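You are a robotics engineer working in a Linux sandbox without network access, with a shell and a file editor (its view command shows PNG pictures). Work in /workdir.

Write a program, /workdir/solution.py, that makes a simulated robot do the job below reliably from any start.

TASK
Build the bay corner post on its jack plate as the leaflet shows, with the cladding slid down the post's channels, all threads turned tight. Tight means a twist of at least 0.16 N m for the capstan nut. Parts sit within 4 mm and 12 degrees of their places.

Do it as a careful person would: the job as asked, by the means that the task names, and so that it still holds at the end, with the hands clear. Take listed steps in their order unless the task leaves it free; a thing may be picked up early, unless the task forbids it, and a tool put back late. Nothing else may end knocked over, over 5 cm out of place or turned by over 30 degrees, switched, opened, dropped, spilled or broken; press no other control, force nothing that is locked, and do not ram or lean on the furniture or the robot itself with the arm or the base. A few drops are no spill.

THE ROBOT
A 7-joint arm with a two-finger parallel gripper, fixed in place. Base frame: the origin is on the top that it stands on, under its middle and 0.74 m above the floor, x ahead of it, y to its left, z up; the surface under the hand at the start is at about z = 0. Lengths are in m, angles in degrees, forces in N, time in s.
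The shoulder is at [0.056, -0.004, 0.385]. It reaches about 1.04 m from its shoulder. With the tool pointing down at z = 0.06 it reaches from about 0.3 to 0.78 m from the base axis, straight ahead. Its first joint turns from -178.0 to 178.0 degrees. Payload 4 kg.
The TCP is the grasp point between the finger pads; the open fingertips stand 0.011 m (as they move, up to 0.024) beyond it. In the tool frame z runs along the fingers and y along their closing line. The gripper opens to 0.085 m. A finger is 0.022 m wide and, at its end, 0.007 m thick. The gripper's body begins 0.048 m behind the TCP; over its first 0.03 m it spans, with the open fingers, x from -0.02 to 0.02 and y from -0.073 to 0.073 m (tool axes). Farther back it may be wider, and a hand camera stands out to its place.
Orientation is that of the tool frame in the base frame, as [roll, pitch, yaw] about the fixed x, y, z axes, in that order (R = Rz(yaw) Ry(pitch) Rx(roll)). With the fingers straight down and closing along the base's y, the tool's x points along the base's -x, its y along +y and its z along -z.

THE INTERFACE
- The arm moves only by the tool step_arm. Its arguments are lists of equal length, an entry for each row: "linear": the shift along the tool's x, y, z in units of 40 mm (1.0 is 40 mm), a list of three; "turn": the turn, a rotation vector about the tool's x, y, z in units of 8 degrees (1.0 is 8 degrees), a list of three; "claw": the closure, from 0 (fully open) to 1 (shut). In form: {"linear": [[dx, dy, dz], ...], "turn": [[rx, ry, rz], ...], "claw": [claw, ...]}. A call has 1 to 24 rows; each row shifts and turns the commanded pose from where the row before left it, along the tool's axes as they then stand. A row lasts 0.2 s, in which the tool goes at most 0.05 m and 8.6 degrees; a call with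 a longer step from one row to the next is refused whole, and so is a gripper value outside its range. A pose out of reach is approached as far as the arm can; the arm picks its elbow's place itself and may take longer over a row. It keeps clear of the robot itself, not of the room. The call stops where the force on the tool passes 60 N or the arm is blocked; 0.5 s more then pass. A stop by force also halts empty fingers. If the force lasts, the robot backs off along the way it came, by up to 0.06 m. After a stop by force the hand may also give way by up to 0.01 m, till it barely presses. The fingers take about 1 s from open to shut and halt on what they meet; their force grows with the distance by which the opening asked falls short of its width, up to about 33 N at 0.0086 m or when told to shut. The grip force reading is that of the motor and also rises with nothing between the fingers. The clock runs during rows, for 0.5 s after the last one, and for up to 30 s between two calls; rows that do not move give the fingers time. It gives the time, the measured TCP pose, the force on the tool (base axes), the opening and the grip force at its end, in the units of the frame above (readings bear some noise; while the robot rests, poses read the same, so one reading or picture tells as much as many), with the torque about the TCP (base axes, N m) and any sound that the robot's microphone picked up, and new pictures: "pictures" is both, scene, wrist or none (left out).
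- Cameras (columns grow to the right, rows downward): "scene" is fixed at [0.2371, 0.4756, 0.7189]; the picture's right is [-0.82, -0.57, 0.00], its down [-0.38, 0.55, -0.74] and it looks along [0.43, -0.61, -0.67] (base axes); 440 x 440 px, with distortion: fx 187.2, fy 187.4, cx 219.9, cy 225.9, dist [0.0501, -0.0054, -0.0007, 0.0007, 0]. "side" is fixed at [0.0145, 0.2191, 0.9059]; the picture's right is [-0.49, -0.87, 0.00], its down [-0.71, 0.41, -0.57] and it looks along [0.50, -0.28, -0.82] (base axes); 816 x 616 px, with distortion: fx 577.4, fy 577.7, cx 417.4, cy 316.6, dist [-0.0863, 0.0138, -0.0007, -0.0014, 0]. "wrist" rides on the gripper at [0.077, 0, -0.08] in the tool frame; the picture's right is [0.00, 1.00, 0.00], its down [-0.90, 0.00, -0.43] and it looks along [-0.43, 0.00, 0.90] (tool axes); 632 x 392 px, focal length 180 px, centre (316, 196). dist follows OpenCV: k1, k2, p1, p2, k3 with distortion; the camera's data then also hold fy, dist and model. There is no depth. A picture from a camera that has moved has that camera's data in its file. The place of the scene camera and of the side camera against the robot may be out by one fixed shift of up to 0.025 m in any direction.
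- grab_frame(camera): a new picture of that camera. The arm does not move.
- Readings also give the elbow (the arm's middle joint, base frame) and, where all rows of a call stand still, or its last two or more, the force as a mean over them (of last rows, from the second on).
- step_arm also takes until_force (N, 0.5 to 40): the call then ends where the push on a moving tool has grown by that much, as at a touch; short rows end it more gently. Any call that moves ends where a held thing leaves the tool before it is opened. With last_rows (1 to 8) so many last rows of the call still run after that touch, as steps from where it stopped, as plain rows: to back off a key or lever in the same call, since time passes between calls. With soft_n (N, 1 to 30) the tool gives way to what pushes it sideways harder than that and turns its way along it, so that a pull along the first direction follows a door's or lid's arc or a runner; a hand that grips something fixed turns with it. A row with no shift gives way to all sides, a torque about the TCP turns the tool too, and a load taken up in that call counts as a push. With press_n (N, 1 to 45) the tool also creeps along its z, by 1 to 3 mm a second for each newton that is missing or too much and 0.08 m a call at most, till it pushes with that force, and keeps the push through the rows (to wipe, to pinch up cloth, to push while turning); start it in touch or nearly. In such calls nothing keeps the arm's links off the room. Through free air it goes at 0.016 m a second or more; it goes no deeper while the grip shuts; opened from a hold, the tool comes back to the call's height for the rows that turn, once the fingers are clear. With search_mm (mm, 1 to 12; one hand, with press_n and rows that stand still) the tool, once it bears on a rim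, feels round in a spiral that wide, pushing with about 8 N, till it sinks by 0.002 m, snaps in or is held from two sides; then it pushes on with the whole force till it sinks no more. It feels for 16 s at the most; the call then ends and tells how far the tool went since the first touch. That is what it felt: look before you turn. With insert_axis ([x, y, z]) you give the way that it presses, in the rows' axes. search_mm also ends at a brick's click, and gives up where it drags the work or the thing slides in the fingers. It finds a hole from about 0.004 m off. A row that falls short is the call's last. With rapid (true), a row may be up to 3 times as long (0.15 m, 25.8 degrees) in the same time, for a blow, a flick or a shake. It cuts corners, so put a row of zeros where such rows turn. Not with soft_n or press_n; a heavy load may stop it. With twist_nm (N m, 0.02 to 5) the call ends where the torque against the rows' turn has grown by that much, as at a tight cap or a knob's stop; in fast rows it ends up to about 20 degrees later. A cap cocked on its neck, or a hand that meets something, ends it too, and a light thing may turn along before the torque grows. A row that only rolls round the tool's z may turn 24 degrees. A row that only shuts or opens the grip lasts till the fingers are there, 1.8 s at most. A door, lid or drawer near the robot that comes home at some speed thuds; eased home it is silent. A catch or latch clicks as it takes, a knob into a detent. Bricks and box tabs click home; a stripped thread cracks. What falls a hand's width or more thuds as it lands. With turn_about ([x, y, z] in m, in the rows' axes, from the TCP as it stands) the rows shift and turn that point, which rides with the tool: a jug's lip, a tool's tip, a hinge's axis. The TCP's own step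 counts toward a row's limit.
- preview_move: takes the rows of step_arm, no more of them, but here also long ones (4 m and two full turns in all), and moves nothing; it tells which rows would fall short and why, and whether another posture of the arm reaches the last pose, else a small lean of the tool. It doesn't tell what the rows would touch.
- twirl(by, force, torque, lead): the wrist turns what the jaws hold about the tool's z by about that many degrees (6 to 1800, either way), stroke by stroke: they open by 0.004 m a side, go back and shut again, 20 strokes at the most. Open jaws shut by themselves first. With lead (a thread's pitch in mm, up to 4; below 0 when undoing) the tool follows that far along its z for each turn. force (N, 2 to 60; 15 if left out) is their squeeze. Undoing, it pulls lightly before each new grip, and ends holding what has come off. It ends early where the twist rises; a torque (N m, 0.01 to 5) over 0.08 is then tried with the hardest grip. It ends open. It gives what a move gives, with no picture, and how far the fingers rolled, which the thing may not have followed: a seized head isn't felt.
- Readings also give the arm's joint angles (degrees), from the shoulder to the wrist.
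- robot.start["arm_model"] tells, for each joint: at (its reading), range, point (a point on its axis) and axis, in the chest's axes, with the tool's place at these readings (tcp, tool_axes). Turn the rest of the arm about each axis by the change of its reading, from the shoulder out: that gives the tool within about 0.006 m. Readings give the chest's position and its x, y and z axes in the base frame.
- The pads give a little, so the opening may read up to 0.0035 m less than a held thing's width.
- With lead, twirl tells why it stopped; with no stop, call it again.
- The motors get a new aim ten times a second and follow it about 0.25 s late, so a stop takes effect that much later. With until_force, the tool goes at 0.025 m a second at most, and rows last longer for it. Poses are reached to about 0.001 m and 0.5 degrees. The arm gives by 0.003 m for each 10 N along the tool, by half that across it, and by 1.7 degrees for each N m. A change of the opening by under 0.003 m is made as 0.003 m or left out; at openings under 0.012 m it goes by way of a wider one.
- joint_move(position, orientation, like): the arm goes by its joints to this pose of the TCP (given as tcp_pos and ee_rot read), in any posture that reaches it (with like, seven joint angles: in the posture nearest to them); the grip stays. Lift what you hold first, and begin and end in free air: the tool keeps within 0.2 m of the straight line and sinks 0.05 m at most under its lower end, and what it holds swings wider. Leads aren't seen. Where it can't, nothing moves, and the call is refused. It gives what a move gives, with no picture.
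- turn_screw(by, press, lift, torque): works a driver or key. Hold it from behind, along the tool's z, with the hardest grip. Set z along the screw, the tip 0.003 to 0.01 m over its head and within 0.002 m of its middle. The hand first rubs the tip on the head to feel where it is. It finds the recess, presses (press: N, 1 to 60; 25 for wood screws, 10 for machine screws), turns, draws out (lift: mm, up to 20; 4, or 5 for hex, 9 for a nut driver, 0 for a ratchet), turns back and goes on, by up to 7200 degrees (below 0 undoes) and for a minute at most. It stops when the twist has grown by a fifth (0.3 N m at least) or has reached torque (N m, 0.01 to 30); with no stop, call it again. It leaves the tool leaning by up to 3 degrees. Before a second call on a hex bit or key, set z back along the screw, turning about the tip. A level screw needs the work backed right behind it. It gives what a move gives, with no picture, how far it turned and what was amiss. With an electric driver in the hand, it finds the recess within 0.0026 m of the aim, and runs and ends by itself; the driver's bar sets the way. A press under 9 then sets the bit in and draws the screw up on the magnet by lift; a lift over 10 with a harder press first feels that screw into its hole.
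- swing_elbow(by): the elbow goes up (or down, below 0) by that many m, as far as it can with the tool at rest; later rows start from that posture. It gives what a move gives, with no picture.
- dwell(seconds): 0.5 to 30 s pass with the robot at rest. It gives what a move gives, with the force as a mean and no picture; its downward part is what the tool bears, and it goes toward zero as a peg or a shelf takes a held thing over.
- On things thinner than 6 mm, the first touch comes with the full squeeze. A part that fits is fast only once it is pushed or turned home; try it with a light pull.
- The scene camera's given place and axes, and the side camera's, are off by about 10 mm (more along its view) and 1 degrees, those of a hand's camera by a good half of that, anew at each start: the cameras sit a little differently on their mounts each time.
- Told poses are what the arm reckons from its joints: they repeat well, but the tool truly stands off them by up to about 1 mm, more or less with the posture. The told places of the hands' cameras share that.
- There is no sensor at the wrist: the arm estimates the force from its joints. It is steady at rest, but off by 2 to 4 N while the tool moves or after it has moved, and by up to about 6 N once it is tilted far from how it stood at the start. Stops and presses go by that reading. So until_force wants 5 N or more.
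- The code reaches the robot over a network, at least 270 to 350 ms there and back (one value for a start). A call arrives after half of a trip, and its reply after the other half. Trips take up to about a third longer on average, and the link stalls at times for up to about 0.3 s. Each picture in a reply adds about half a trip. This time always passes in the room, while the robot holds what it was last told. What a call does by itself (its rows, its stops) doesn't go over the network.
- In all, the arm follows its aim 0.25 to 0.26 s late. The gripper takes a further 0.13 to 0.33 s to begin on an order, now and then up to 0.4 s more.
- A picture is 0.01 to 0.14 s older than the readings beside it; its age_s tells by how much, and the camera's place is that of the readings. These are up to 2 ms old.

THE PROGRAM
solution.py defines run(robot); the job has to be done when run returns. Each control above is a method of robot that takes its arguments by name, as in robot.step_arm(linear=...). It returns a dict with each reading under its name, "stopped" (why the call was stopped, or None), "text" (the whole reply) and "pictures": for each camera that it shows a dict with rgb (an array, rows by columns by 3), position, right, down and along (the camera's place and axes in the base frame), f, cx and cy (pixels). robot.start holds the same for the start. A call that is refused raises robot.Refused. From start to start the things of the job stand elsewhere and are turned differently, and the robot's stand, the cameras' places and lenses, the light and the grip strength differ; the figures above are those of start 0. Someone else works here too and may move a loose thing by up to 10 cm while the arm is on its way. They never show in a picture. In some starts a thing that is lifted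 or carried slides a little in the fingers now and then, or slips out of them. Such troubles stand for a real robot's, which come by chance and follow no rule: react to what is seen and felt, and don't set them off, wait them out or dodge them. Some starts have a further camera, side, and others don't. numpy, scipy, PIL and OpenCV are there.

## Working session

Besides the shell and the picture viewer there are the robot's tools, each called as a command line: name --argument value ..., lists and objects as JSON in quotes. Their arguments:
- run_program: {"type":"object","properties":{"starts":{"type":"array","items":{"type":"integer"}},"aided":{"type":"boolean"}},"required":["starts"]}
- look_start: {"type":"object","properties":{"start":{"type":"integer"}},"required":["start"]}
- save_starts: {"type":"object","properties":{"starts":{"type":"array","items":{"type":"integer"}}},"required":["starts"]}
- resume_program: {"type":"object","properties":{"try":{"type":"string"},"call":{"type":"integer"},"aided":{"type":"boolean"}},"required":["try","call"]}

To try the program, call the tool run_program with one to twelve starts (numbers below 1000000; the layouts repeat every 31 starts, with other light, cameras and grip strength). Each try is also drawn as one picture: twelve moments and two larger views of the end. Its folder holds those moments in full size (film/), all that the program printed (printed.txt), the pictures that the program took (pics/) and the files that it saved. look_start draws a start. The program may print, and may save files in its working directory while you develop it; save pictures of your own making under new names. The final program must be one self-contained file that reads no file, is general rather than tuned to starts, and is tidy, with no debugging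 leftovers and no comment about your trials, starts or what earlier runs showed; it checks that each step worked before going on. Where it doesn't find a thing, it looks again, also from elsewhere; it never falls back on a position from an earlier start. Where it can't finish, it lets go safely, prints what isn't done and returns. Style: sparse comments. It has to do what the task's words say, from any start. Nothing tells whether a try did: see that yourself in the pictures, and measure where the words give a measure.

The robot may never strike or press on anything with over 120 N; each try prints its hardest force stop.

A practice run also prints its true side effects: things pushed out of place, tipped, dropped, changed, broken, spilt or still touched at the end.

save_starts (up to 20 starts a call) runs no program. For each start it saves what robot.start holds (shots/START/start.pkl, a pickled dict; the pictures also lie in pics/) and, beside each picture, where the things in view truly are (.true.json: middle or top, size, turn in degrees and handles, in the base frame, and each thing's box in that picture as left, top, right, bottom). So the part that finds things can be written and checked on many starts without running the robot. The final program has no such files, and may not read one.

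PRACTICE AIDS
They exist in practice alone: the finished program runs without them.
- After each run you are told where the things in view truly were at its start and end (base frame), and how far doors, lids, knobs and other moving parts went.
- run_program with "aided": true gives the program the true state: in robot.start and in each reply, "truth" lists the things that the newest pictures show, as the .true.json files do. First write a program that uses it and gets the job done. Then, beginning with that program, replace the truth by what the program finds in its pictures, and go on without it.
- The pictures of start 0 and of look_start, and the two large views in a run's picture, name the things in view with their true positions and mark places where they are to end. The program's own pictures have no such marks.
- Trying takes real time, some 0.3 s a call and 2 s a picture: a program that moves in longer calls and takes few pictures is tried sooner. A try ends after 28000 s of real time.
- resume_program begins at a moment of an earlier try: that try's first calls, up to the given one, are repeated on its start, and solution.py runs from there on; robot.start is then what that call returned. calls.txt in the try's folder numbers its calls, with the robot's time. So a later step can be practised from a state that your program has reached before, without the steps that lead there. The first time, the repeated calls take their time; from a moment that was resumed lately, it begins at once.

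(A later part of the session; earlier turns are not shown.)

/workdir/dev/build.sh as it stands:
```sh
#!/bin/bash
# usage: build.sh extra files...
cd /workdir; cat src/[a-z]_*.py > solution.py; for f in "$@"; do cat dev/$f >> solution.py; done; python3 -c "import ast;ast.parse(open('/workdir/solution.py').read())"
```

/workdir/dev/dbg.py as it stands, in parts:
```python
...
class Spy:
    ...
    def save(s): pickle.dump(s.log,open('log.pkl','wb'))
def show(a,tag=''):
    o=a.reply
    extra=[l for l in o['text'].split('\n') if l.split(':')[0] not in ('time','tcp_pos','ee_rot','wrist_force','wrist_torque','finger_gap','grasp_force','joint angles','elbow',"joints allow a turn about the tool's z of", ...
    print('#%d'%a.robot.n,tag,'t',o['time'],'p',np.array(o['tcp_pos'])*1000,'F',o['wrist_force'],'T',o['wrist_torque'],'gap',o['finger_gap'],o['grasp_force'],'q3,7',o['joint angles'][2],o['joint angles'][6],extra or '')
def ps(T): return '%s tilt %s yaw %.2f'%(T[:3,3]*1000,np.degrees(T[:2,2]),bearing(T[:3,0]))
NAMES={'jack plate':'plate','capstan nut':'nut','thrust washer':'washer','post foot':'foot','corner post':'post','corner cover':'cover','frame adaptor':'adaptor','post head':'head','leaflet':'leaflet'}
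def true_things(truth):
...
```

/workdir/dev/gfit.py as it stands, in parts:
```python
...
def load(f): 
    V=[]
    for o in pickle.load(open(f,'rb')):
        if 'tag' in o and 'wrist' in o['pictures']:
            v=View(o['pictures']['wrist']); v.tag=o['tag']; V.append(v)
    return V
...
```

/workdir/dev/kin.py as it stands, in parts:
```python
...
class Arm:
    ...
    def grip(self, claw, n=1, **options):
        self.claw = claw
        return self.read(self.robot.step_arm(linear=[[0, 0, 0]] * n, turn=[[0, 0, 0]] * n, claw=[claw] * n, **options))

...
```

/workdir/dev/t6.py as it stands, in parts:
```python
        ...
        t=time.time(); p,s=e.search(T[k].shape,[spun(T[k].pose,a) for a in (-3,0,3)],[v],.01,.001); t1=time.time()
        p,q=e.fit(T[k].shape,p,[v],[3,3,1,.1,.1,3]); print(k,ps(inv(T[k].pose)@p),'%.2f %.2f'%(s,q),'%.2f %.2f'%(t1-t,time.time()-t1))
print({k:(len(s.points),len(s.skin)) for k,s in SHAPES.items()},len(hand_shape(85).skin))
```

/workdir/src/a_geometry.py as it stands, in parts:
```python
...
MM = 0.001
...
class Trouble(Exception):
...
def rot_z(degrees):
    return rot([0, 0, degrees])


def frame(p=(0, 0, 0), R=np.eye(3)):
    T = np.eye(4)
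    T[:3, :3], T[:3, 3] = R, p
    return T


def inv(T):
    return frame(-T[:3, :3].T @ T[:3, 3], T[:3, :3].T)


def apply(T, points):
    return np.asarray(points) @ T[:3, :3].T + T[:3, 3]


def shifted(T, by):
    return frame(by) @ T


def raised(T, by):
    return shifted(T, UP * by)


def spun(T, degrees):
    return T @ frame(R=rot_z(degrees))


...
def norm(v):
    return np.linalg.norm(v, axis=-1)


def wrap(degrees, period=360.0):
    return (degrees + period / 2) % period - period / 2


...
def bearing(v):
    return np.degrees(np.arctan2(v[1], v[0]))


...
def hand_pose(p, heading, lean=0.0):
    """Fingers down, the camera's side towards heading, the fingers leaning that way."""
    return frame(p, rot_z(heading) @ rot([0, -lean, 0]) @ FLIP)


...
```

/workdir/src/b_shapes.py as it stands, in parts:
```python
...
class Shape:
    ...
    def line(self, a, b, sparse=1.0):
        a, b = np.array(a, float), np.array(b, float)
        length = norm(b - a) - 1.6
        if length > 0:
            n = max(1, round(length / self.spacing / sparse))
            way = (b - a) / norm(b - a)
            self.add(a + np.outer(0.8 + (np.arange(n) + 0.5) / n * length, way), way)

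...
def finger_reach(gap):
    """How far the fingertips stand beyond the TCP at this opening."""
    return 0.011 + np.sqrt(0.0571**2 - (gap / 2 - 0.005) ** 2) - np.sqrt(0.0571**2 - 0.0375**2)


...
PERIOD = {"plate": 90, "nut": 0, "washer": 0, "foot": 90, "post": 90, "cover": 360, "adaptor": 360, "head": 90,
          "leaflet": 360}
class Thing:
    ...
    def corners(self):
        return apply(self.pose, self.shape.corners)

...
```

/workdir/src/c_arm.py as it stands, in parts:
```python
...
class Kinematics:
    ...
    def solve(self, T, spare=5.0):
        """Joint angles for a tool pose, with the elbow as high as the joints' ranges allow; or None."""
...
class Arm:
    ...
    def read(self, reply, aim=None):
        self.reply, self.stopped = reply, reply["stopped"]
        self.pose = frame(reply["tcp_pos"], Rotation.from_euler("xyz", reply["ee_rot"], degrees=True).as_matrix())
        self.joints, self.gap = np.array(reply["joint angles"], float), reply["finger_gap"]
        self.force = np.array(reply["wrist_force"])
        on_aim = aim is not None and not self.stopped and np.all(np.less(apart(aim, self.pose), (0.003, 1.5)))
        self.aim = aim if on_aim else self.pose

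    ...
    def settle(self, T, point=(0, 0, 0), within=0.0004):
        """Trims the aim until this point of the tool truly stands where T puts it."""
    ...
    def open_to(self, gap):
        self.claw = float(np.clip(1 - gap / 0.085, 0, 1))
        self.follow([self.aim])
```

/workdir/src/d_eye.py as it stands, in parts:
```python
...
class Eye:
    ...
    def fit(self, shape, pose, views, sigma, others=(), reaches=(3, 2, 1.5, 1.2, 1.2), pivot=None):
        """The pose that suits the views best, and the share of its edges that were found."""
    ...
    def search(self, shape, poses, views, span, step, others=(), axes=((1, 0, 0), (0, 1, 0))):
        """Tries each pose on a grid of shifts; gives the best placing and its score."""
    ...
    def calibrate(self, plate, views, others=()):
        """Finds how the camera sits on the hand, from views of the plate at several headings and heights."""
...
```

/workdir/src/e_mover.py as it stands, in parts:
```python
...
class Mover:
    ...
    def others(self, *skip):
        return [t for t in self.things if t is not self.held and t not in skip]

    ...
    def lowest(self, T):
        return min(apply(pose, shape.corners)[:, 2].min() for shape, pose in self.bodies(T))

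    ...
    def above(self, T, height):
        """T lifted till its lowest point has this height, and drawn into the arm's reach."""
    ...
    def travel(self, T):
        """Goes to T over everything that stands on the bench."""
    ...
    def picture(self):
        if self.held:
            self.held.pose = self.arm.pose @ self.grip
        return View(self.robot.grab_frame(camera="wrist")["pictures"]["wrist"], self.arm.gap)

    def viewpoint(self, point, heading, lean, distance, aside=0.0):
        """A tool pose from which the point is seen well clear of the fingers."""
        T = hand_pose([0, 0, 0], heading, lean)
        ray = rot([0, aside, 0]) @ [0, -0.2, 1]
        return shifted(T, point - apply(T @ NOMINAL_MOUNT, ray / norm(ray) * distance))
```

View /workdir/runs/008_start16/film.png

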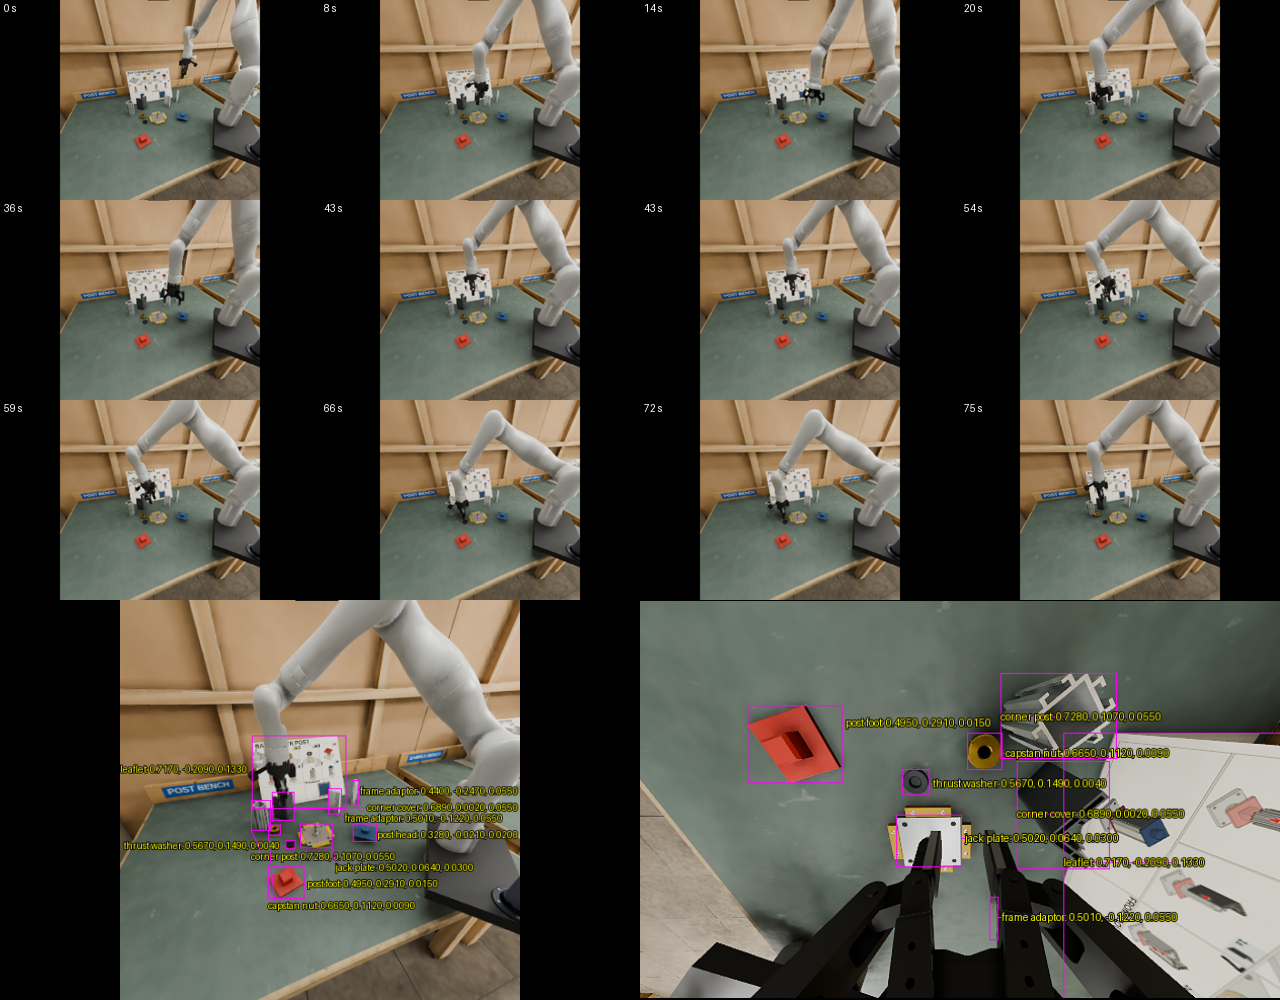

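```bash
cd /workdir/runs/008_start16; ls . film; head -c 3000 printed.txt; tail -12 calls.txt | cut -c1-300; python3 -c "
import pickle
L=pickle.load(open('log.pkl','rb'))
for k,kw,o in L[-3:]: print(k,kw,o['text'])
print([o['text'] for k,kw,o in L if k=='joint_move'][0])"
```

```text
.:
calls.txt
film
film.png
log.pkl
pics
printed.txt
solution.py

film:
00_0s.png
01_8s.png
02_14s.png
03_20s.png
04_36s.png
05_43s.png
06_43s.png
07_54s.png
08_59s.png
09_66s.png
10_72s.png
11_75s.png
#1 view 4.30 t 7.7 p [488.6  61.9 171.8] F [0.2, -3.0, -0.4] T [0.55, -0.01, 0.11] gap 0.0851 0.0 q3,7 -0.2 -1.5 
    [  8.1  34.9  -0.2 107.4   0.5  37.7  -1.5] [  8.25  34.96   0.   107.28  -0.    37.76  -0.98] (np.float64(0.0006347603695552772), np.float64(0.21043595783355257)) 0.1605779639439499
#4 view 4.28 t 15.1 p [402.5  25.9 140.9] F [1.7, -1.8, 0.1] T [0.45, 0.17, 0.26] gap 0.0851 0.0 q3,7 -1.9 90.1 
    [  2.8  32.2  -1.9 125.4   3.   22.5  90.1] [  4.26  32.1    0.   125.48  -0.    22.43  93.  ] (np.float64(0.00035072097301180394), np.float64(0.11951274246390284)) 0.13015017881460916
#8 view 3.53 t 21.6 p [565.5 149.6 140.5] F [0.2, -1.5, 2.5] T [0.1, -0.16, 0.21] gap 0.0851 0.1 q3,7 -2.5 138.8 
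    [ 15.   46.8  -2.5  88.5   2.8  44.9 138.8] [ 16.48  46.62   0.    88.59  -0.    44.79 140.78] (np.float64(0.0006613681349930186), np.float64(0.24104878838050117)) 0.13015017881460916
#12 view 9.51 t 37.5 p [395.4  75.7 140.7] F [1.1, -1.2, 3.2] T [0.11, 0.23, 0.23] gap 0.0851 0.1 q3,7 1.9 -92.0 
    [ 13.8  32.2   1.9 125.4  -3.2  22.6 -92. ] [ 12.74  32.17  -0.   125.28  -0.    22.56 -95.48] (np.float64(0.0008752665283015993), np.float64(0.23293869543370863)) 0.13015017881460916
#16 view 3.64 t 44.1 p [585.2  -3.4 141.3] F [-0.4, -2.8, -1.3] T [0.35, -0.15, 0.28] gap 0.0851 0.0 q3,7 2.7 -139.9 
    [   1.1   46.4    2.7   89.    -2.9   44.9 -139.9] [  -0.35   46.41   -0.     89.09   -0.     44.5  -142.39] (np.float64(0.00044299252418961746), np.float64(0.233036749002935)) 0.13015017881460916
#20 view 5.18 t 55.3 p [542.4  69.2 157.3] F [0.6, -0.4, 3.1] T [-0.17, -0.3, 0.2] gap 0.0851 0.2 q3,7 -0.9 -1.1 
    [ 7.4 53.8 -0.9 72.3  0.4 74.  -1.1] [ 7.99 53.75  0.   72.36 -0.26 73.89 -0.61] (np.float64(0.00014990260769685816), np.float64(0.2423159655358441)) 0.14334206710147007
True [-2.57 -4.76 -5.6   0.06  0.39  0.75  0.13 -0.29  0.06] (np.float64(-0.5286369044258153), np.float64(0.8255695359580327))
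[501.7   64.11   0.  ] tilt [0. 0.] yaw -134.94
45 0.00832371369164657
#22 open t 58.2 p [542.5  68.9 157.5] F [0.5, -0.3, 3.2] T [-0.2, -0.32, 0.2] gap 0.0605 0.0 q3,7 -0.9 -1.1 ['mean force: [0.36, -0.3, 3.29]']
#24  t 62.2 p [615.9 108.  165.6] F [-0.5, -3.7, 0.4] T [0.47, -0.09, 0.01] gap 0.0605 0.0 q3,7 -0.5 34.1 
[616.46 108.69  -0.04] tilt [ 0. -0.] yaw 50.00 0.7398245109247372 0.5996599839931998
[616.01 108.65   0.27] tilt [ 0. -0.] yaw 50.00 0.6964907268597361 0.6269074138478063
#32 settled t 70.4 p [615.9 107.3  25.9] F [1.5, -2.3, -1.1] T [0.3, 0.14, 0.1] gap 0.0605 0.0 q3,7 -0.7 33.8 
#33 closed t 72.1 p [615.9 107.5  25.8] F [1.2, -2.3, -0.8] T [0.32, 0.11, 0.1] gap 0.0435 39.5 q3,7 -0.7 33.8 ['mean force: [1.5, -2.24, -0.85]']
#34 lifted t 73.5 p [615.6 108.   86.1] F [1.9, -1.6, -3.7] T [0.15, 0.25, 0.03] gap 0.0435 39.7 q3,7 -1.0 33.6 
Traceback (most recent call last):
25 63.8 s step_arm
26 64.2 s grab_frame
27 65.6 s step_arm
28 66.0 s grab_frame
29 67.2 s step_arm
30 68.3 s step_arm
31 69.3 s step_arm
32 70.4 s step_arm
33 72.1 s step_arm
34 73.5 s step_arm
35 75.2 s step_arm
step_arm {'linear': [[0.0, 0.0, 0.0]], 'turn': [[0.0, 0.0, 0.0]], 'claw': [0.6470588235294118]} time: 72.1
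tcp_pos: [0.6159, 0.1075, 0.0258]
ee_rot: [-179.9, -0.1, 45.1]
wrist_force: [1.2, -2.3, -0.8]
mean force: [1.5, -2.24, -0.85]
wrist_torque: [0.32, 0.11, 0.1]
finger_gap: 0.0435
grasp_force: 39.5
joint angles: [10.4, 62.0, -0.7, 79.8, 0.8, 38.2, 33.8]
elbow: [0.426, 0.062, 0.5821]
joints allow a turn about the tool's z of: [250.0, -180.0]
chest position: [-0.0001, 0.0001, 0.3847]
chest axes: [[1.0, 0.0, 0.0], [0.0, 1.0, 0.0], [0.0, 0.0, 1.0]]
step_arm {'linear': [[0.0, 0.0, -0.4999999999999999], [0.0, 0.0, -0.5000000000000001], [0.0, 0.0, -0.5000000000000001]], 'turn': [[0.0, 0.0, 0.0], [0.0, 0.0, 0.0], [0.0, 0.0, 0.0]], 'claw': [0.6470588235294118, 0.6470588235294118, 0.6470588235294118]} time: 73.5
tcp_pos: [0.6156, 0.108, 0.0861]
ee_rot: [-179.9, -0.1, 45.1]
wrist_force: [1.9, -1.6, -3.7]
wrist_torque: [0.15, 0.25, 0.03]
finger_gap: 0.0435
grasp_force: 39.7
joint angles: [10.2, 55.7, -1.0, 80.3, 1.0, 44.0, 33.6]
elbow: [0.403, 0.0561, 0.6222]
joints allow a turn about the tool's z of: [250.0, -180.0]
chest position: [-0.0001, 0.0001, 0.3847]
chest axes: [[1.0, 0.0, 0.0], [0.0, 1.0, 0.0], [0.0, 0.0, 1.0]]
step_arm {'linear': [[0.0, 0.0, -0.6949175628929938], [0.0, 0.0, -0.6949175628929938], [0.0, 0.0, -0.6949175628929938]], 'turn': [[0.0, 0.0, 0.0], [0.0, 0.0, 0.0], [0.0, 0.0, 0.0]], 'claw': [0.6470588235294118, 0.6470588235294118, 0.6470588235294118]} time: 75.2
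tcp_pos: [0.6165, 0.1082, 0.1698]
ee_rot: [-179.9, -0.2, 45.1]
wrist_force: [1.1, -1.7, 0.0]
wrist_torque: [0.2, 0.05, 0.12]
finger_gap: 0.0304
grasp_force: 0.1
joint angles: [10.0, 48.2, -1.4, 78.2, 1.1, 53.5, 33.5]
elbow: [0.37, 0.0489, 0.666]
joints allow a turn about the tool's z of: [250.0, -180.0]
chest position: [-0.0001, 0.0001, 0.3847]
chest axes: [[1.0, 0.0, 0.0], [0.0, 1.0, 0.0], [0.0, 0.0, 1.0]]
heard: thud
stopped in row 3: the held thing left the tool; the commanded pose is now the measured one
time: 7.7
tcp_pos: [0.4886, 0.0619, 0.1718]
ee_rot: [179.8, 0.0, 7.2]
wrist_force: [0.2, -3.0, -0.4]
wrist_torque: [0.55, -0.01, 0.11]
finger_gap: 0.0851
grasp_force: 0.0
joint angles: [8.1, 34.9, -0.2, 107.4, 0.5, 37.7, -1.5]
elbow: [0.299, 0.029, 0.7301]
chest position: [-0.0001, 0.0001, 0.3847]
chest axes: [[1.0, 0.0, 0.0], [0.0, 1.0, 0.0], [0.0, 0.0, 1.0]]
```

```bash
cd /workdir; cat > src/g_job.py <<'E'
# ---------------------------------------------------------------- the job

class Lost(Trouble):
    """A part is not where it was thought to be."""


ROUND = [(0, 0, heading, None) for heading in range(0, 360, 15)]
# kind: height of the grasp, how far up the pads it lies, lowest fingertip, and (x, y, heading, width) of each grasp
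GRASPS = {
    "nut": (9, 6, 3, [(0, 0, h, 44) for h in range(0, 360, 15)]),
    "washer": (4.5, 3, 1.5, [(0, 0, h, 36) for h in range(0, 360, 15)]),
    "foot": (15, 8, 7, [(0, 0, h, 33) for h in range(0, 360, 90)]),
    "head": (32, 7, 25, [(0, 0, h, 33.6) for h in range(0, 360, 15)]),
    "post": (95, 16, 0, [(0, 0, h, 54) for h in range(0, 360, 90)]),
    "cover": (97, 14, 0, [(27.5, 5.25, 180, 64.5), (5.25, 27.5, 270, 64.5)]),
    "adaptor": (97, 14, 0, [(40, 0, 180, 54)]),
}
# kind: height where it meets what it goes onto, and where it comes to rest
HEIGHTS = {"nut": (59, 24), "washer": (59, 30), "foot": (59, 38), "post": (68, 43), "cover": (153, 43),
           "adaptor": (153, 43), "head": (153, 135)}


def grasp_pose(kind, x, y, heading, width, lean):
    """The tool's pose in the frame of an upright part."""
    height, depth, floor, _ = GRASPS[kind]
    reach = finger_reach(width * MM)
    T = hand_pose([0, 0, 0], heading, lean)
    corner = -0.009 * np.clip(lean / 45, -1, 1) if floor else 0
    T = shifted(T, np.array([x, y, height]) * MM - apply(T, [corner, 0, reach - depth * MM]))
    tips = apply(T, [[-0.011, 0, reach], [0.011, 0, reach]])
    return raised(T, max(0, floor * MM - tips[:, 2].min()))


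class Job(Mover):
    def seats(self, part):
        turns = {"cover": [180], "adaptor": [t for t in (0, 90) if t not in self.taken]}.get(part.kind, range(0, 360, 90))
        if part.kind in ("nut", "washer"):
            turns = range(0, 360, 30)
        return [raised(spun(self.axis(part), turn), HEIGHTS[part.kind][1] * MM) for turn in turns]

    def base(self, part):
        kind = {"nut": "plate", "washer": "plate", "foot": "plate", "post": "foot"}.get(part.kind, "post")
        return next(t for t in self.things if t.kind == kind)

    def axis(self, part):
        """The frame of the post's axis at bench height, turned about like the bench."""
        base = self.base(part).pose
        yaw = bearing(self.plate.pose[:3, 0])
        return frame([*base[:2, 3], self.plate.pose[2, 3]], rot_z(yaw + wrap(bearing(base[:3, 0]) - yaw, 90)))

    def strain(self, T):
        """How awkward a pose is for the arm; infinite out of reach."""
        q = self.kin.solve(T)
        if q is None or self.above(T, self.OVERHEAD) is None:
            return np.inf
        return abs(q[6]) / 180 + abs(q[2]) / 20 + max(0, 35 - q[3]) / 10

    def way_in(self, T, gap, skip=()):
        """The least room on the way straight down to T."""
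        rise = max(0.0, self.OVERHEAD - self.lowest(T))
        return min(self.room(raised(T, h), gap, skip, self.kin.solve(T) if h == 0 else None) for h in np.arange(0, rise + 0.02, 0.02))

    def plan(self, part):
        options = []
        for spot in GRASPS[part.kind][3]:
            for lean in (0, 10, -10, 20, -20, 30, -30, 40, -40):
                grasp = grasp_pose(part.kind, *spot, lean)
                cost = abs(lean) / 8 + self.strain(part.pose @ grasp)
                if np.isfinite(cost):
                    options.append((cost, grasp, spot[3] * MM))
        best = None
        for cost, grasp, width in sorted(options, key=lambda o: o[0]):
            if best and cost > best[0]:
                break
            room = self.way_in(part.pose @ grasp, width + 0.016, [part])
            if room < 0.004:
                continue
            seat = min(self.seats(part), key=lambda s: self.strain(s @ grasp))
            cost += self.strain(seat @ grasp) + max(0, 0.015 - room) * 300
            if np.isfinite(cost) and (not best or cost < best[0]):
                best = (cost, grasp, width, seat)
        if not best:
            raise Trouble(f"no way to take the {part.kind}")
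        return best[1:]

    def refine(self, part, view, span=0.006):
        """Updates a standing part's place from one view; False if it isn't there."""
        turns = [spun(part.pose, a) for a in ((0, -4, 4) if PERIOD[part.kind] else (0,))]
        pose, score = self.eye.search(part.shape, turns, [view], span, 0.001, self.others(part))
        pose, quality = self.eye.fit(part.shape, pose, [view], [3, 3, 0.3, 0.05, 0.05, 3], self.others(part))
        print("   refine", part.kind, ps(inv(part.pose) @ pose), "%.2f %.2f" % (score, quality))
        if quality > 0.35:
            part.pose = pose
        return quality > 0.35

    def pick(self, part, grasp, width):
        arm = self.arm
        arm.open_to(width + 0.016)
        T = part.pose @ grasp
        self.travel(raised(T, max(self.OVERHEAD, part.corners[:, 2].max() + 0.03) - self.lowest(T)))
        if not self.refine(part, self.picture(), 0.012):
            raise Lost(f"the {part.kind} has moved")
        T = part.pose @ grasp
        self.go(raised(T, part.corners[:, 2].max() + 0.012 - self.lowest(T)))
        self.go(T, 0.01)
        if not self.refine(part, self.picture()):
            raise Lost(f"the {part.kind} has moved")
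        arm.settle(part.pose @ grasp)
        arm.open_to(0)
        show(arm, "closed")
        if abs(arm.gap + 0.001 - width) > 0.004:
            raise Lost(f"the {part.kind} is not between the fingers")
        self.held, self.grip = part, inv(arm.pose) @ part.pose
        self.width = width

    def check_grip(self, view):
        part = self.held
        pose, score = self.eye.search(part.shape, [part.pose], [view], 0.003, 0.001, self.others())
        pose, quality = self.eye.fit(part.shape, pose, [view], [2, 2, 1.5, 1.5, 1.5, 1.5], self.others(), pivot=inv(self.grip)[:3, 3])
        print("   grip", part.kind, ps(inv(part.pose) @ pose), "%.2f %.2f" % (score, quality))
        part.pose, self.grip = pose, inv(self.arm.pose) @ pose

    def insert(self, part, seat):
        arm, base = self.arm, self.base(part)
        mouth, rest = np.array(HEIGHTS[part.kind]) * MM
        on_axis = inv(self.axis(part)) @ seat
        outward = {"cover": [1, 1, 0], "adaptor": [1, 0, 0]}.get(part.kind, [0, 0, 0])

        def aim(height):
            return raised(self.axis(part) @ on_axis @ frame(np.multiply(outward, 0.0006)), height - rest) @ inv(self.grip)

        self.travel(aim(mouth + 0.02))
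        for height in (0.008, 0.004):
            view = self.picture()
            self.check_grip(view)
            pose, quality = self.eye.fit(base.shape, base.pose, [view], [1.5, 1.5, 0.3, 0.05, 0.05, 1.5], self.others(base) + [part])
            print("   base", base.kind, ps(inv(base.pose) @ pose), "%.2f" % quality)
            base.pose = pose
            self.go(aim(mouth + height))
            arm.settle(aim(mouth + height), self.grip[:3, 3])
        arm.line(raised(arm.aim, rest - 0.003 - (arm.aim @ self.grip)[2, 3]), 0.005, until_force=8)
        show(arm, "down")
        print("   z", ps(inv(self.plate.pose) @ arm.pose @ self.grip))
        self.check_grip(self.picture())
        if part.pose[2, 3] > rest + 0.004:
            raise Trouble("stuck")

    def release(self):
        arm, part = self.arm, self.held
        arm.open_to(self.width + 0.01)
        self.held = None

    def screw(self, nut):
        arm = self.arm
        for _ in range(6):
            arm.read(self.robot.twirl(by=720, force=20, torque=0.3, lead=2.0))
            show(arm, "twirl")
            self.picture()
            if "twist" in arm.reply["text"]:
                break

    def install(self, part):
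        for _ in range(4):
            try:
                grasp, width, seat = self.plan(part)
                self.pick(part, grasp, width)
                self.insert(part, seat)
                break
            except Trouble as trouble:
                print(trouble)
                if "left the tool" not in str(trouble) and not isinstance(trouble, Lost):
                    raise
                self.held = None
                self.arm.open_to(0.085)
                self.go(self.above(self.arm.aim, 0.2))
                self.find(part)
        self.release()
        if part.kind == "nut":
            self.screw(part)
        if part.kind == "adaptor":
            self.taken.append(round(wrap(bearing(part.pose[:3, 0]) - bearing(self.plate.pose[:3, 0])) / 90) * 90)
        self.go(raised(self.arm.aim, 0.05))
        view = self.picture()
        pose, quality = self.eye.fit(part.shape, part.pose, [view], [2, 2, 2, 0.5, 0.5, 2], self.others(part))
        print("placed", part.kind, ps(inv(self.plate.pose) @ pose), "%.2f" % quality)
        part.pose = pose


E
cat > dev/x2.py <<'E'
def run(robot):
    robot=Spy(robot)
    try: go(robot)
    finally: robot.save()
def find(m,part):
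    th=[t for t in true_things(m.robot.grab_frame(camera='scene')['truth']) if t.kind==part.kind]
    part.pose=min(th,key=lambda t:norm(t.middle-part.middle)).pose; print('found',ps(part.pose))
Job.find=find
def go(robot):
    m=Job(robot); a=m.arm; m.taken=[]
    th=true_things(robot.start['truth']); m.things+=th; T={t.kind:t for t in th}
    plate=m.plate=T['plate']; c=plate.pose[:3,3]; az=bearing(c)
    views=[]
    for h,lean,d,aside in ((-150,0,.27,25),(-70,0,.27,-25),(0,-20,.26,0),(70,0,.27,25),(150,0,.27,-25)):
        P=m.viewpoint(c,az+h,lean,d,aside)
        m.travel(P)
        views.append(m.picture())
    print(m.eye.calibrate(plate,views,m.others(plate)),m.eye.last[0][:9],m.eye.last[1:])
    for k in ('nut','washer','foot','post','cover','adaptor','head'):
        for t in th:
            if t.kind==k: m.install(t)
E
dev/build.sh dbg.py x2.py
```

```text
(no output)
```

run_program --starts '[16]' --aided true

```text
start 16: the program crashed; ended at 428 s after 165 calls; force stops 0; side effects: bay cover is still touched; picture: runs/009_start16/film.png
truly, at the start (base frame, m): thrust washer middle [0.567, 0.149, 0.004], turned 171.0 degrees; post foot middle [0.495, 0.291, 0.015], turned 60.0 degrees; corner post middle [0.728, 0.107, 0.055], turned 176.0 degrees; frame adaptor middle [0.501, -0.122, 0.055], turned -92.0 degrees; frame adaptor middle [0.44, -0.247, 0.055], turned 20.0 degrees; corner cover middle [0.689, 0.002, 0.055], turned 97.0 degrees; post head middle [0.328, -0.021, 0.02], turned -173.0 degrees; capstan nut middle [0.616, 0.108, 0.009], turned 50.0 degrees; leaflet middle [0.717, -0.209, 0.133], turned -136.0 degrees; jack plate middle [0.502, 0.064, 0.03], turned -135.0 degrees
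truly, at the end (base frame, m): thrust washer middle [0.501, 0.064, 0.036], turned 174.0 degrees; post foot middle [0.502, 0.064, 0.055], turned 45.0 degrees; corner post middle [0.647, 0.114, 0.027], turned -93.0 degrees; frame adaptor middle [0.501, -0.122, 0.055], turned -92.0 degrees; frame adaptor middle [0.44, -0.247, 0.055], turned 20.0 degrees; corner cover middle [0.639, 0.122, 0.109], turned 86.0 degrees; post head middle [0.328, -0.021, 0.02], turned -173.0 degrees; capstan nut middle [0.502, 0.064, 0.023], turned -105.0 degrees; jack plate middle [0.502, 0.064, 0.03], turned -135.0 degrees; leaflet middle [0.717, -0.209, 0.133], turned -136.0 degrees
-0.6   0.04] tilt [0.   0.02] yaw -0.47 0.58 0.74
   refine post [ 0.03 -0.02 -0.  ] tilt [0.   0.02] yaw 0.01 0.71 0.82
#116 closed t 360.6 p [728.5 107.6  99.6] F [0.8, -3.8, 1.0] T [0.65, 0.11, 0.05] gap 0.0541 39.5 q3,7 -1.1 76.1 ['mean force: [0.58, -3.6, 1.0]']
the arm was stopped: stopped in row 5: the held thing left the tool; the commanded pose is now the measured one
found [647. 114.   0.] tilt [0. 0.] yaw -5.00
   refine post [11.01 -4.05  0.09] tilt [ 0.   -0.02] yaw -0.55 -0.08 0.16
the post has moved
found [647. 114.   0.] tilt [0. 0.] yaw -5.00
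   refine post [11.55 -3.91  0.03] tilt [ 0.   -0.01] yaw -0.12 -0.09 0.15
the post has moved
found [647. 114.   0.] tilt [0. 0.] yaw -5.00
   refine post [ 3.87 -3.44 -0.01] tilt [0. 0.] yaw -3.81 -0.08 0.15
the post has moved
found [647. 114.   0.] tilt [0. 0.] yaw -5.00
placed post [-138.6    66.61    2.33] tilt [-0.31 -0.38] yaw 132.02 0.16
   refine cover [ 0.17 -0.72 -0.45] tilt [-0.01  0.01] yaw -0.28 0.69 0.72
   refine cover [ 0.23  0.39 -0.15] tilt [-0.02  0.03] yaw 0.17 0.72 0.77
#156 closed t 413.4 p [667.2  -0.7  99.8] F [1.2, -1.6, 1.6] T [0.25, 0.2, 0.13] gap 0.0643 39.1 q3,7 -0.2 7.0 ['mean force: [1.34, -2.0, 1.57]']
   grip cover [-0.02  0.22 -0.41] tilt [-0.1  -0.06] yaw 0.16 0.75 0.84
   base post [-0.35  1.33  0.09] tilt [-0.  0.] yaw -0.22 0.30
   grip cover [-0.3  -0.07  0.65] tilt [0.03 0.05] yaw -0.08 0.73 0.84
   base post [-1.14  0.44  0.07] tilt [0. 0.] yaw -0.90 0.25
#164 down t 427.4 p [617.5 124.  153.7] F [2.3, -2.2, 2.5] T [0.26, 0.3, 0.1] gap 0.0643 38.7 q3,7 0.6 -16.5 ["stopped in row 24: the force on the tool changed by as much as was asked; the commanded pose now lies on the row's line, as far along as the tool got"]
   z [-138.66   63.36   55.01] tilt [-0.18  0.06] yaw -139.07
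   grip cover [-0.25 -0.25 -0.03] tilt [0.12 0.15] yaw -0.03 0.79 0.86
stuck
Traceback (most recent call last):
  File "solution.py", line 942, in run
    try: go(robot)
         ~~^^^^^^^
  File "solution.py", line 960, in go
    if t.kind==k: m.install(t)
                  ~~~~~~~~~^^^
  File "solution.py", line 894, in install
    self.insert(part, seat)
    ~~~~~~~~~~~^^^^^^^^^^^^
  File "solution.py", line 873, in insert
    raise Trouble("stuck")
<run_path>.Trouble: stuck
```

```bash
cd /workdir/runs/009_start16; cut -c1-420 printed.txt | head -90
```

```text
True [-2.41 -4.98 -5.54  0.02  0.36  0.8   0.21 -0.32 -0.01] (np.float64(-0.5567546844226595), np.float64(0.8002976973416578))
   refine nut [ 0.3   0.73 -0.01] tilt [ 0. -0.] yaw 0.00 0.72 0.66
   refine nut [-0.02 -0.43  0.24] tilt [-0.  0.] yaw -0.00 0.65 0.61
#23 closed t 41.9 p [615.9 108.9  26.1] F [1.6, -1.8, 1.6] T [0.23, 0.38, 0.1] gap 0.044 38.4 q3,7 -2.4 156.3 ['mean force: [1.47, -2.1, 1.46]']
   grip nut [ 0.33 -0.29  0.13] tilt [ 0.07 -0.22] yaw 0.00 0.69 0.72
   base plate [ 0.56 -0.3  -0.72] tilt [-0.01 -0.01] yaw -0.04 0.87
   grip nut [ 0.17  0.03 -0.02] tilt [0.08 0.03] yaw 0.00 0.71 0.72
   base plate [ 0.24 -0.37 -0.26] tilt [-0. -0.] yaw 0.06 0.85
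#35 down t 64.5 p [501.6  63.9  52. ] F [0.6, -1.5, 2.4] T [0.21, 0.12, 0.05] gap 0.044 39.3 q3,7 0.1 6.5 ["stopped in row 9: the force on the tool changed by as much as was asked; the commanded pose now lies on the row's line, as far along as the tool got"]
   z [-0.07  0.3  27.23] tilt [-0.08 -0.01] yaw 30.09
   grip nut [-0.34  0.43  0.16] tilt [ 0.61 -0.07] yaw 0.00 0.73 0.75
#38 twirl t 119.2 p [502.2  63.8  48.1] F [1.7, -1.3, 0.3] T [0.31, 0.25, 0.08] gap 0.0653 0.1 q3,7 37.5 -122.0 ['mean force: [1.64, -1.3, 0.35]', 'fingers rolled: 720.0', 'strokes: 5']
#40 twirl t 182.9 p [500.9  64.6  44.7] F [3.2, -1.5, 1.0] T [0.18, 0.41, 0.16] gap 0.0664 0.1 q3,7 36.7 -122.8 ['mean force: [2.22, -1.65, 0.73]', 'fingers rolled: 720.0', 'strokes: 5']
#42 twirl t 247.2 p [501.   63.4  40.5] F [3.4, -2.3, 0.3] T [0.43, 0.54, 0.07] gap 0.0664 0.1 q3,7 36.6 -121.8 ['mean force: [3.45, -2.39, 0.2]', 'fingers rolled: 720.0', 'strokes: 5']
#44 twirl t 260.8 p [500.8  63.7  40. ] F [2.5, -3.6, 0.6] T [0.57, 0.4, 0.25] gap 0.0656 0.0 q3,7 38.3 -129.4 ['mean force: [2.48, -3.54, 0.69]', 'fingers rolled: 1.0', 'strokes: 2', 'stopped: the twist at the wrist rose to the torque asked for']
placed nut [-2.04  1.89 26.63] tilt [0.48 0.21] yaw 30.09 0.34
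   refine washer [-0.45 -0.99  0.07] tilt [0. 0.] yaw -0.00 0.67 0.71
   refine washer [0.28 0.31 0.04] tilt [0. 0.] yaw -0.00 0.68 0.56
#56 closed t 281.9 p [567.4 149.5  25.9] F [2.2, -1.5, 1.7] T [0.26, 0.27, 0.14] gap 0.0347 39.6 q3,7 -0.8 3.5 ['mean force: [2.29, -1.45, 1.62]']
   grip washer [0.43 0.16 0.11] tilt [1.82 0.68] yaw -0.01 0.72 0.68
   base plate [-0.24  0.38 -0.29] tilt [ 0. -0.] yaw -0.10 0.87
   grip washer [-0.68 -0.43  0.24] tilt [0.66 0.15] yaw -0.00 0.70 0.61
   base plate [ 0.18 -0.31  0.04] tilt [0. 0.] yaw -0.03 0.84
#68 down t 297.3 p [501.6  63.9  57.3] F [2.4, -1.0, 2.6] T [0.14, 0.0, 0.01] gap 0.0336 39.4 q3,7 -0.5 6.2 ["stopped in row 7: the force on the tool changed by as much as was asked; the commanded pose now lies on the row's line, as far along as the tool got"]
   z [-0.14 -0.09 33.15] tilt [ 0.08 -0.18] yaw -60.00
   grip washer [0. 0. 0.] tilt [ 0. -0.] yaw 0.00 -1.00 0.00
placed washer [-0.14 -0.09 33.15] tilt [ 0.08 -0.18] yaw -60.00 0.00
   refine foot [ 0.85  0.06 -0.18] tilt [-0.01 -0.  ] yaw 0.24 0.75 0.69
   refine foot [-4.46  5.12 -0.03] tilt [-0. -0.] yaw 0.53 0.17 0.20
the foot has moved
found [555. 254.   0.] tilt [0. 0.] yaw 60.00
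   refine foot [ 0.13  0.31 -0.2 ] tilt [-0.01 -0.  ] yaw 0.29 0.75 0.69
   refine foot [-0.22  0.12  0.14] tilt [-0. -0.] yaw 0.18 0.76 0.75
#91 closed t 327.2 p [554.7 254.   30.7] F [2.6, -1.1, 0.8] T [-0.07, 0.47, 0.17] gap 0.0328 39.6 q3,7 -0.9 32.3 ['mean force: [1.43, -1.82, 0.89]']
   grip foot [-0.15  0.32  0.76] tilt [-0.36 -0.  ] yaw 0.12 0.74 0.70
   base plate [ 0.17  0.62 -0.08] tilt [-0.01  0.  ] yaw 0.17 0.81
   grip foot [-0.04 -0.44 -1.2 ] tilt [-0.41  0.13] yaw 0.06 0.70 0.73
   base plate [-0.16  0.1  -0.22] tilt [0. 0.] yaw -0.11 0.80
#103 down t 342.8 p [502.4  63.7  71. ] F [0.9, -1.9, 2.4] T [0.27, 0.32, 0.06] gap 0.0328 39.5 q3,7 -0.3 35.7 ["stopped in row 6: the force on the tool changed by as much as was asked; the commanded pose now lies on the row's line, as far along as the tool got"]
   z [-0.48  0.43 41.35] tilt [-0.02  0.29] yaw -179.81
   grip foot [ 0.11 -0.04 -0.07] tilt [-0.47  0.  ] yaw -0.01 0.72 0.67
placed foot [-0.88  0.72 41.37] tilt [ 0.   -0.92] yaw 179.89 0.73
   refine post [-0.3  -0.6   0.04] tilt [0.   0.02] yaw -0.47 0.58 0.74
   refine post [ 0.03 -0.02 -0.  ] tilt [0.   0.02] yaw 0.01 0.71 0.82
#116 closed t 360.6 p [728.5 107.6  99.6] F [0.8, -3.8, 1.0] T [0.65, 0.11, 0.05] gap 0.0541 39.5 q3,7 -1.1 76.1 ['mean force: [0.58, -3.6, 1.0]']
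the arm was stopped: stopped in row 5: the held thing left the tool; the commanded pose is now the measured one
found [647. 114.   0.] tilt [0. 0.] yaw -5.00
   refine post [11.01 -4.05  0.09] tilt [ 0.   -0.02] yaw -0.55 -0.08 0.16
the post has moved
found [647. 114.   0.] tilt [0. 0.] yaw -5.00
   refine post [11.55 -3.91  0.03] tilt [ 0.   -0.01] yaw -0.12 -0.09 0.15
the post has moved
found [647. 114.   0.] tilt [0. 0.] yaw -5.00
   refine post [ 3.87 -3.44 -0.01] tilt [0. 0.] yaw -3.81 -0.08 0.15
the post has moved
found [647. 114.   0.] tilt [0. 0.] yaw -5.00
placed post [-138.6    66.61    2.33] tilt [-0.31 -0.38] yaw 132.02 0.16
   refine cover [ 0.17 -0.72 -0.45] tilt [-0.01  0.01] yaw -0.28 0.69 0.72
   refine cover [ 0.23  0.39 -0.15] tilt [-0.02  0.03] yaw 0.17 0.72 0.77
#156 closed t 413.4 p [667.2  -0.7  99.8] F [1.2, -1.6, 1.6] T [0.25, 0.2, 0.13] gap 0.0643 39.1 q3,7 -0.2 7.0 ['mean force: [1.34, -2.0, 1.57]']
   grip cover [-0.02  0.22 -0.41] tilt [-0.1  -0.06] yaw 0.16 0.75 0.84
   base post [-0.35  1.33  0.09] tilt [-0.  0.] yaw -0.22 0.30
   grip cover [-0.3  -0.07  0.65] tilt [0.03 0.05] yaw -0.08 0.73 0.84
   base post [-1.14  0.44  0.07] tilt [0. 0.] yaw -0.90 0.25
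#164 down t 427.4 p [617.5 124.  153.7] F [2.3, -2.2, 2.5] T [0.26, 0.3, 0.1] gap 0.0643 38.7 q3,7 0.6 -16.5 ["stopped in row 24: the force on the tool changed by as much as was asked; the commanded pose now lies on the row's line, as far along as the tool got"]
   z [-138.66   63.36   55.01] tilt [-0.18  0.06] yaw -139.07
   grip cover [-0.25 -0.25 -0.03] tilt [0.12 0.15] yaw -0.03 0.79 0.86
stuck
Traceback (most recent call last):
  File "solution.py", line 942, in run
    try: go(robot)
         ~~^^^^^^^
  File "solution.py", line 960, in go
    if t.kind==k: m.install(t)
                  ~~~~~~~~~^^^
  File "solution.py", line 894, in install
    self.insert(part, seat)
    ~~~~~~~~~~~^^^^^^^^^^^^
  File "solution.py", line 873, in insert
    raise Trouble("stuck")
<run_path>.Trouble: stuck
```

View /workdir/runs/009_start16/film.png

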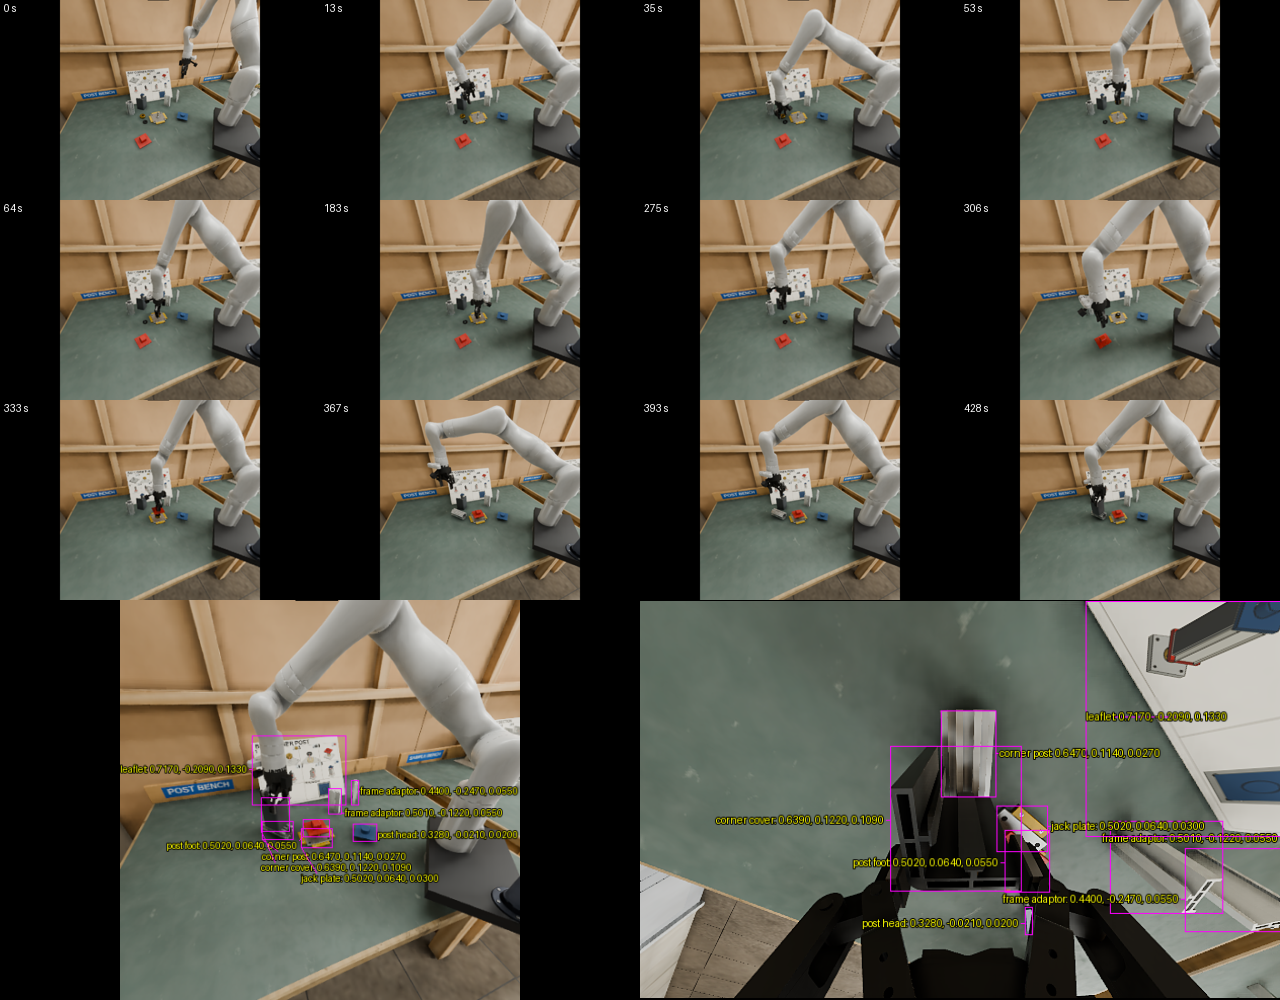

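```bash
cd /workdir; python3 - <<'E'
p='src/g_job.py'; s=open(p).read()
s=s.replace('''{"nut": (59, 24), "washer": (59, 30), "foot": (59, 38), "post": (68, 43), "cover": (153, 43),
           "adaptor": (153, 43), "head": (153, 135)}''','''{"nut": (59, 26), "washer": (59, 32), "foot": (59, 40), "post": (70, 45), "cover": (155, 45),
           "adaptor": (155, 45), "head": (155, 137)}''')
s=s.replace('''                break

    def install''','''                break
        nut.pose = raised(self.plate.pose, 0.014)

    def install''')
s=s.replace('''                self.find(part)
        self.release()''','''                self.find(part)
        else:
            raise Trouble("gave up")
        self.release()''')
open(p,'w').write(s)
p='dev/x2.py'; s=open(p).read()
s=s.replace("    views=[]\n","    if 'leaflet' not in T: m.things.append(Thing('leaflet',plate.pose@frame([0,.225,0])))\n    views=[]\n")
s=s.replace('''    th=[t for t in true_things(m.robot.grab_frame(camera='scene')['truth']) if t.kind==part.kind]
''','''    tr=m.robot.grab_frame(camera='scene')['truth']; print(tr)
    if any(t['tilt']>10 and NAMES.get(t['name'])==part.kind for t in tr): raise SystemExit
    th=[t for t in true_things(tr) if t.kind==part.kind]
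''')
open(p,'w').write(s)
E
dev/build.sh dbg.py x2.py
```

```text
(no output)
```

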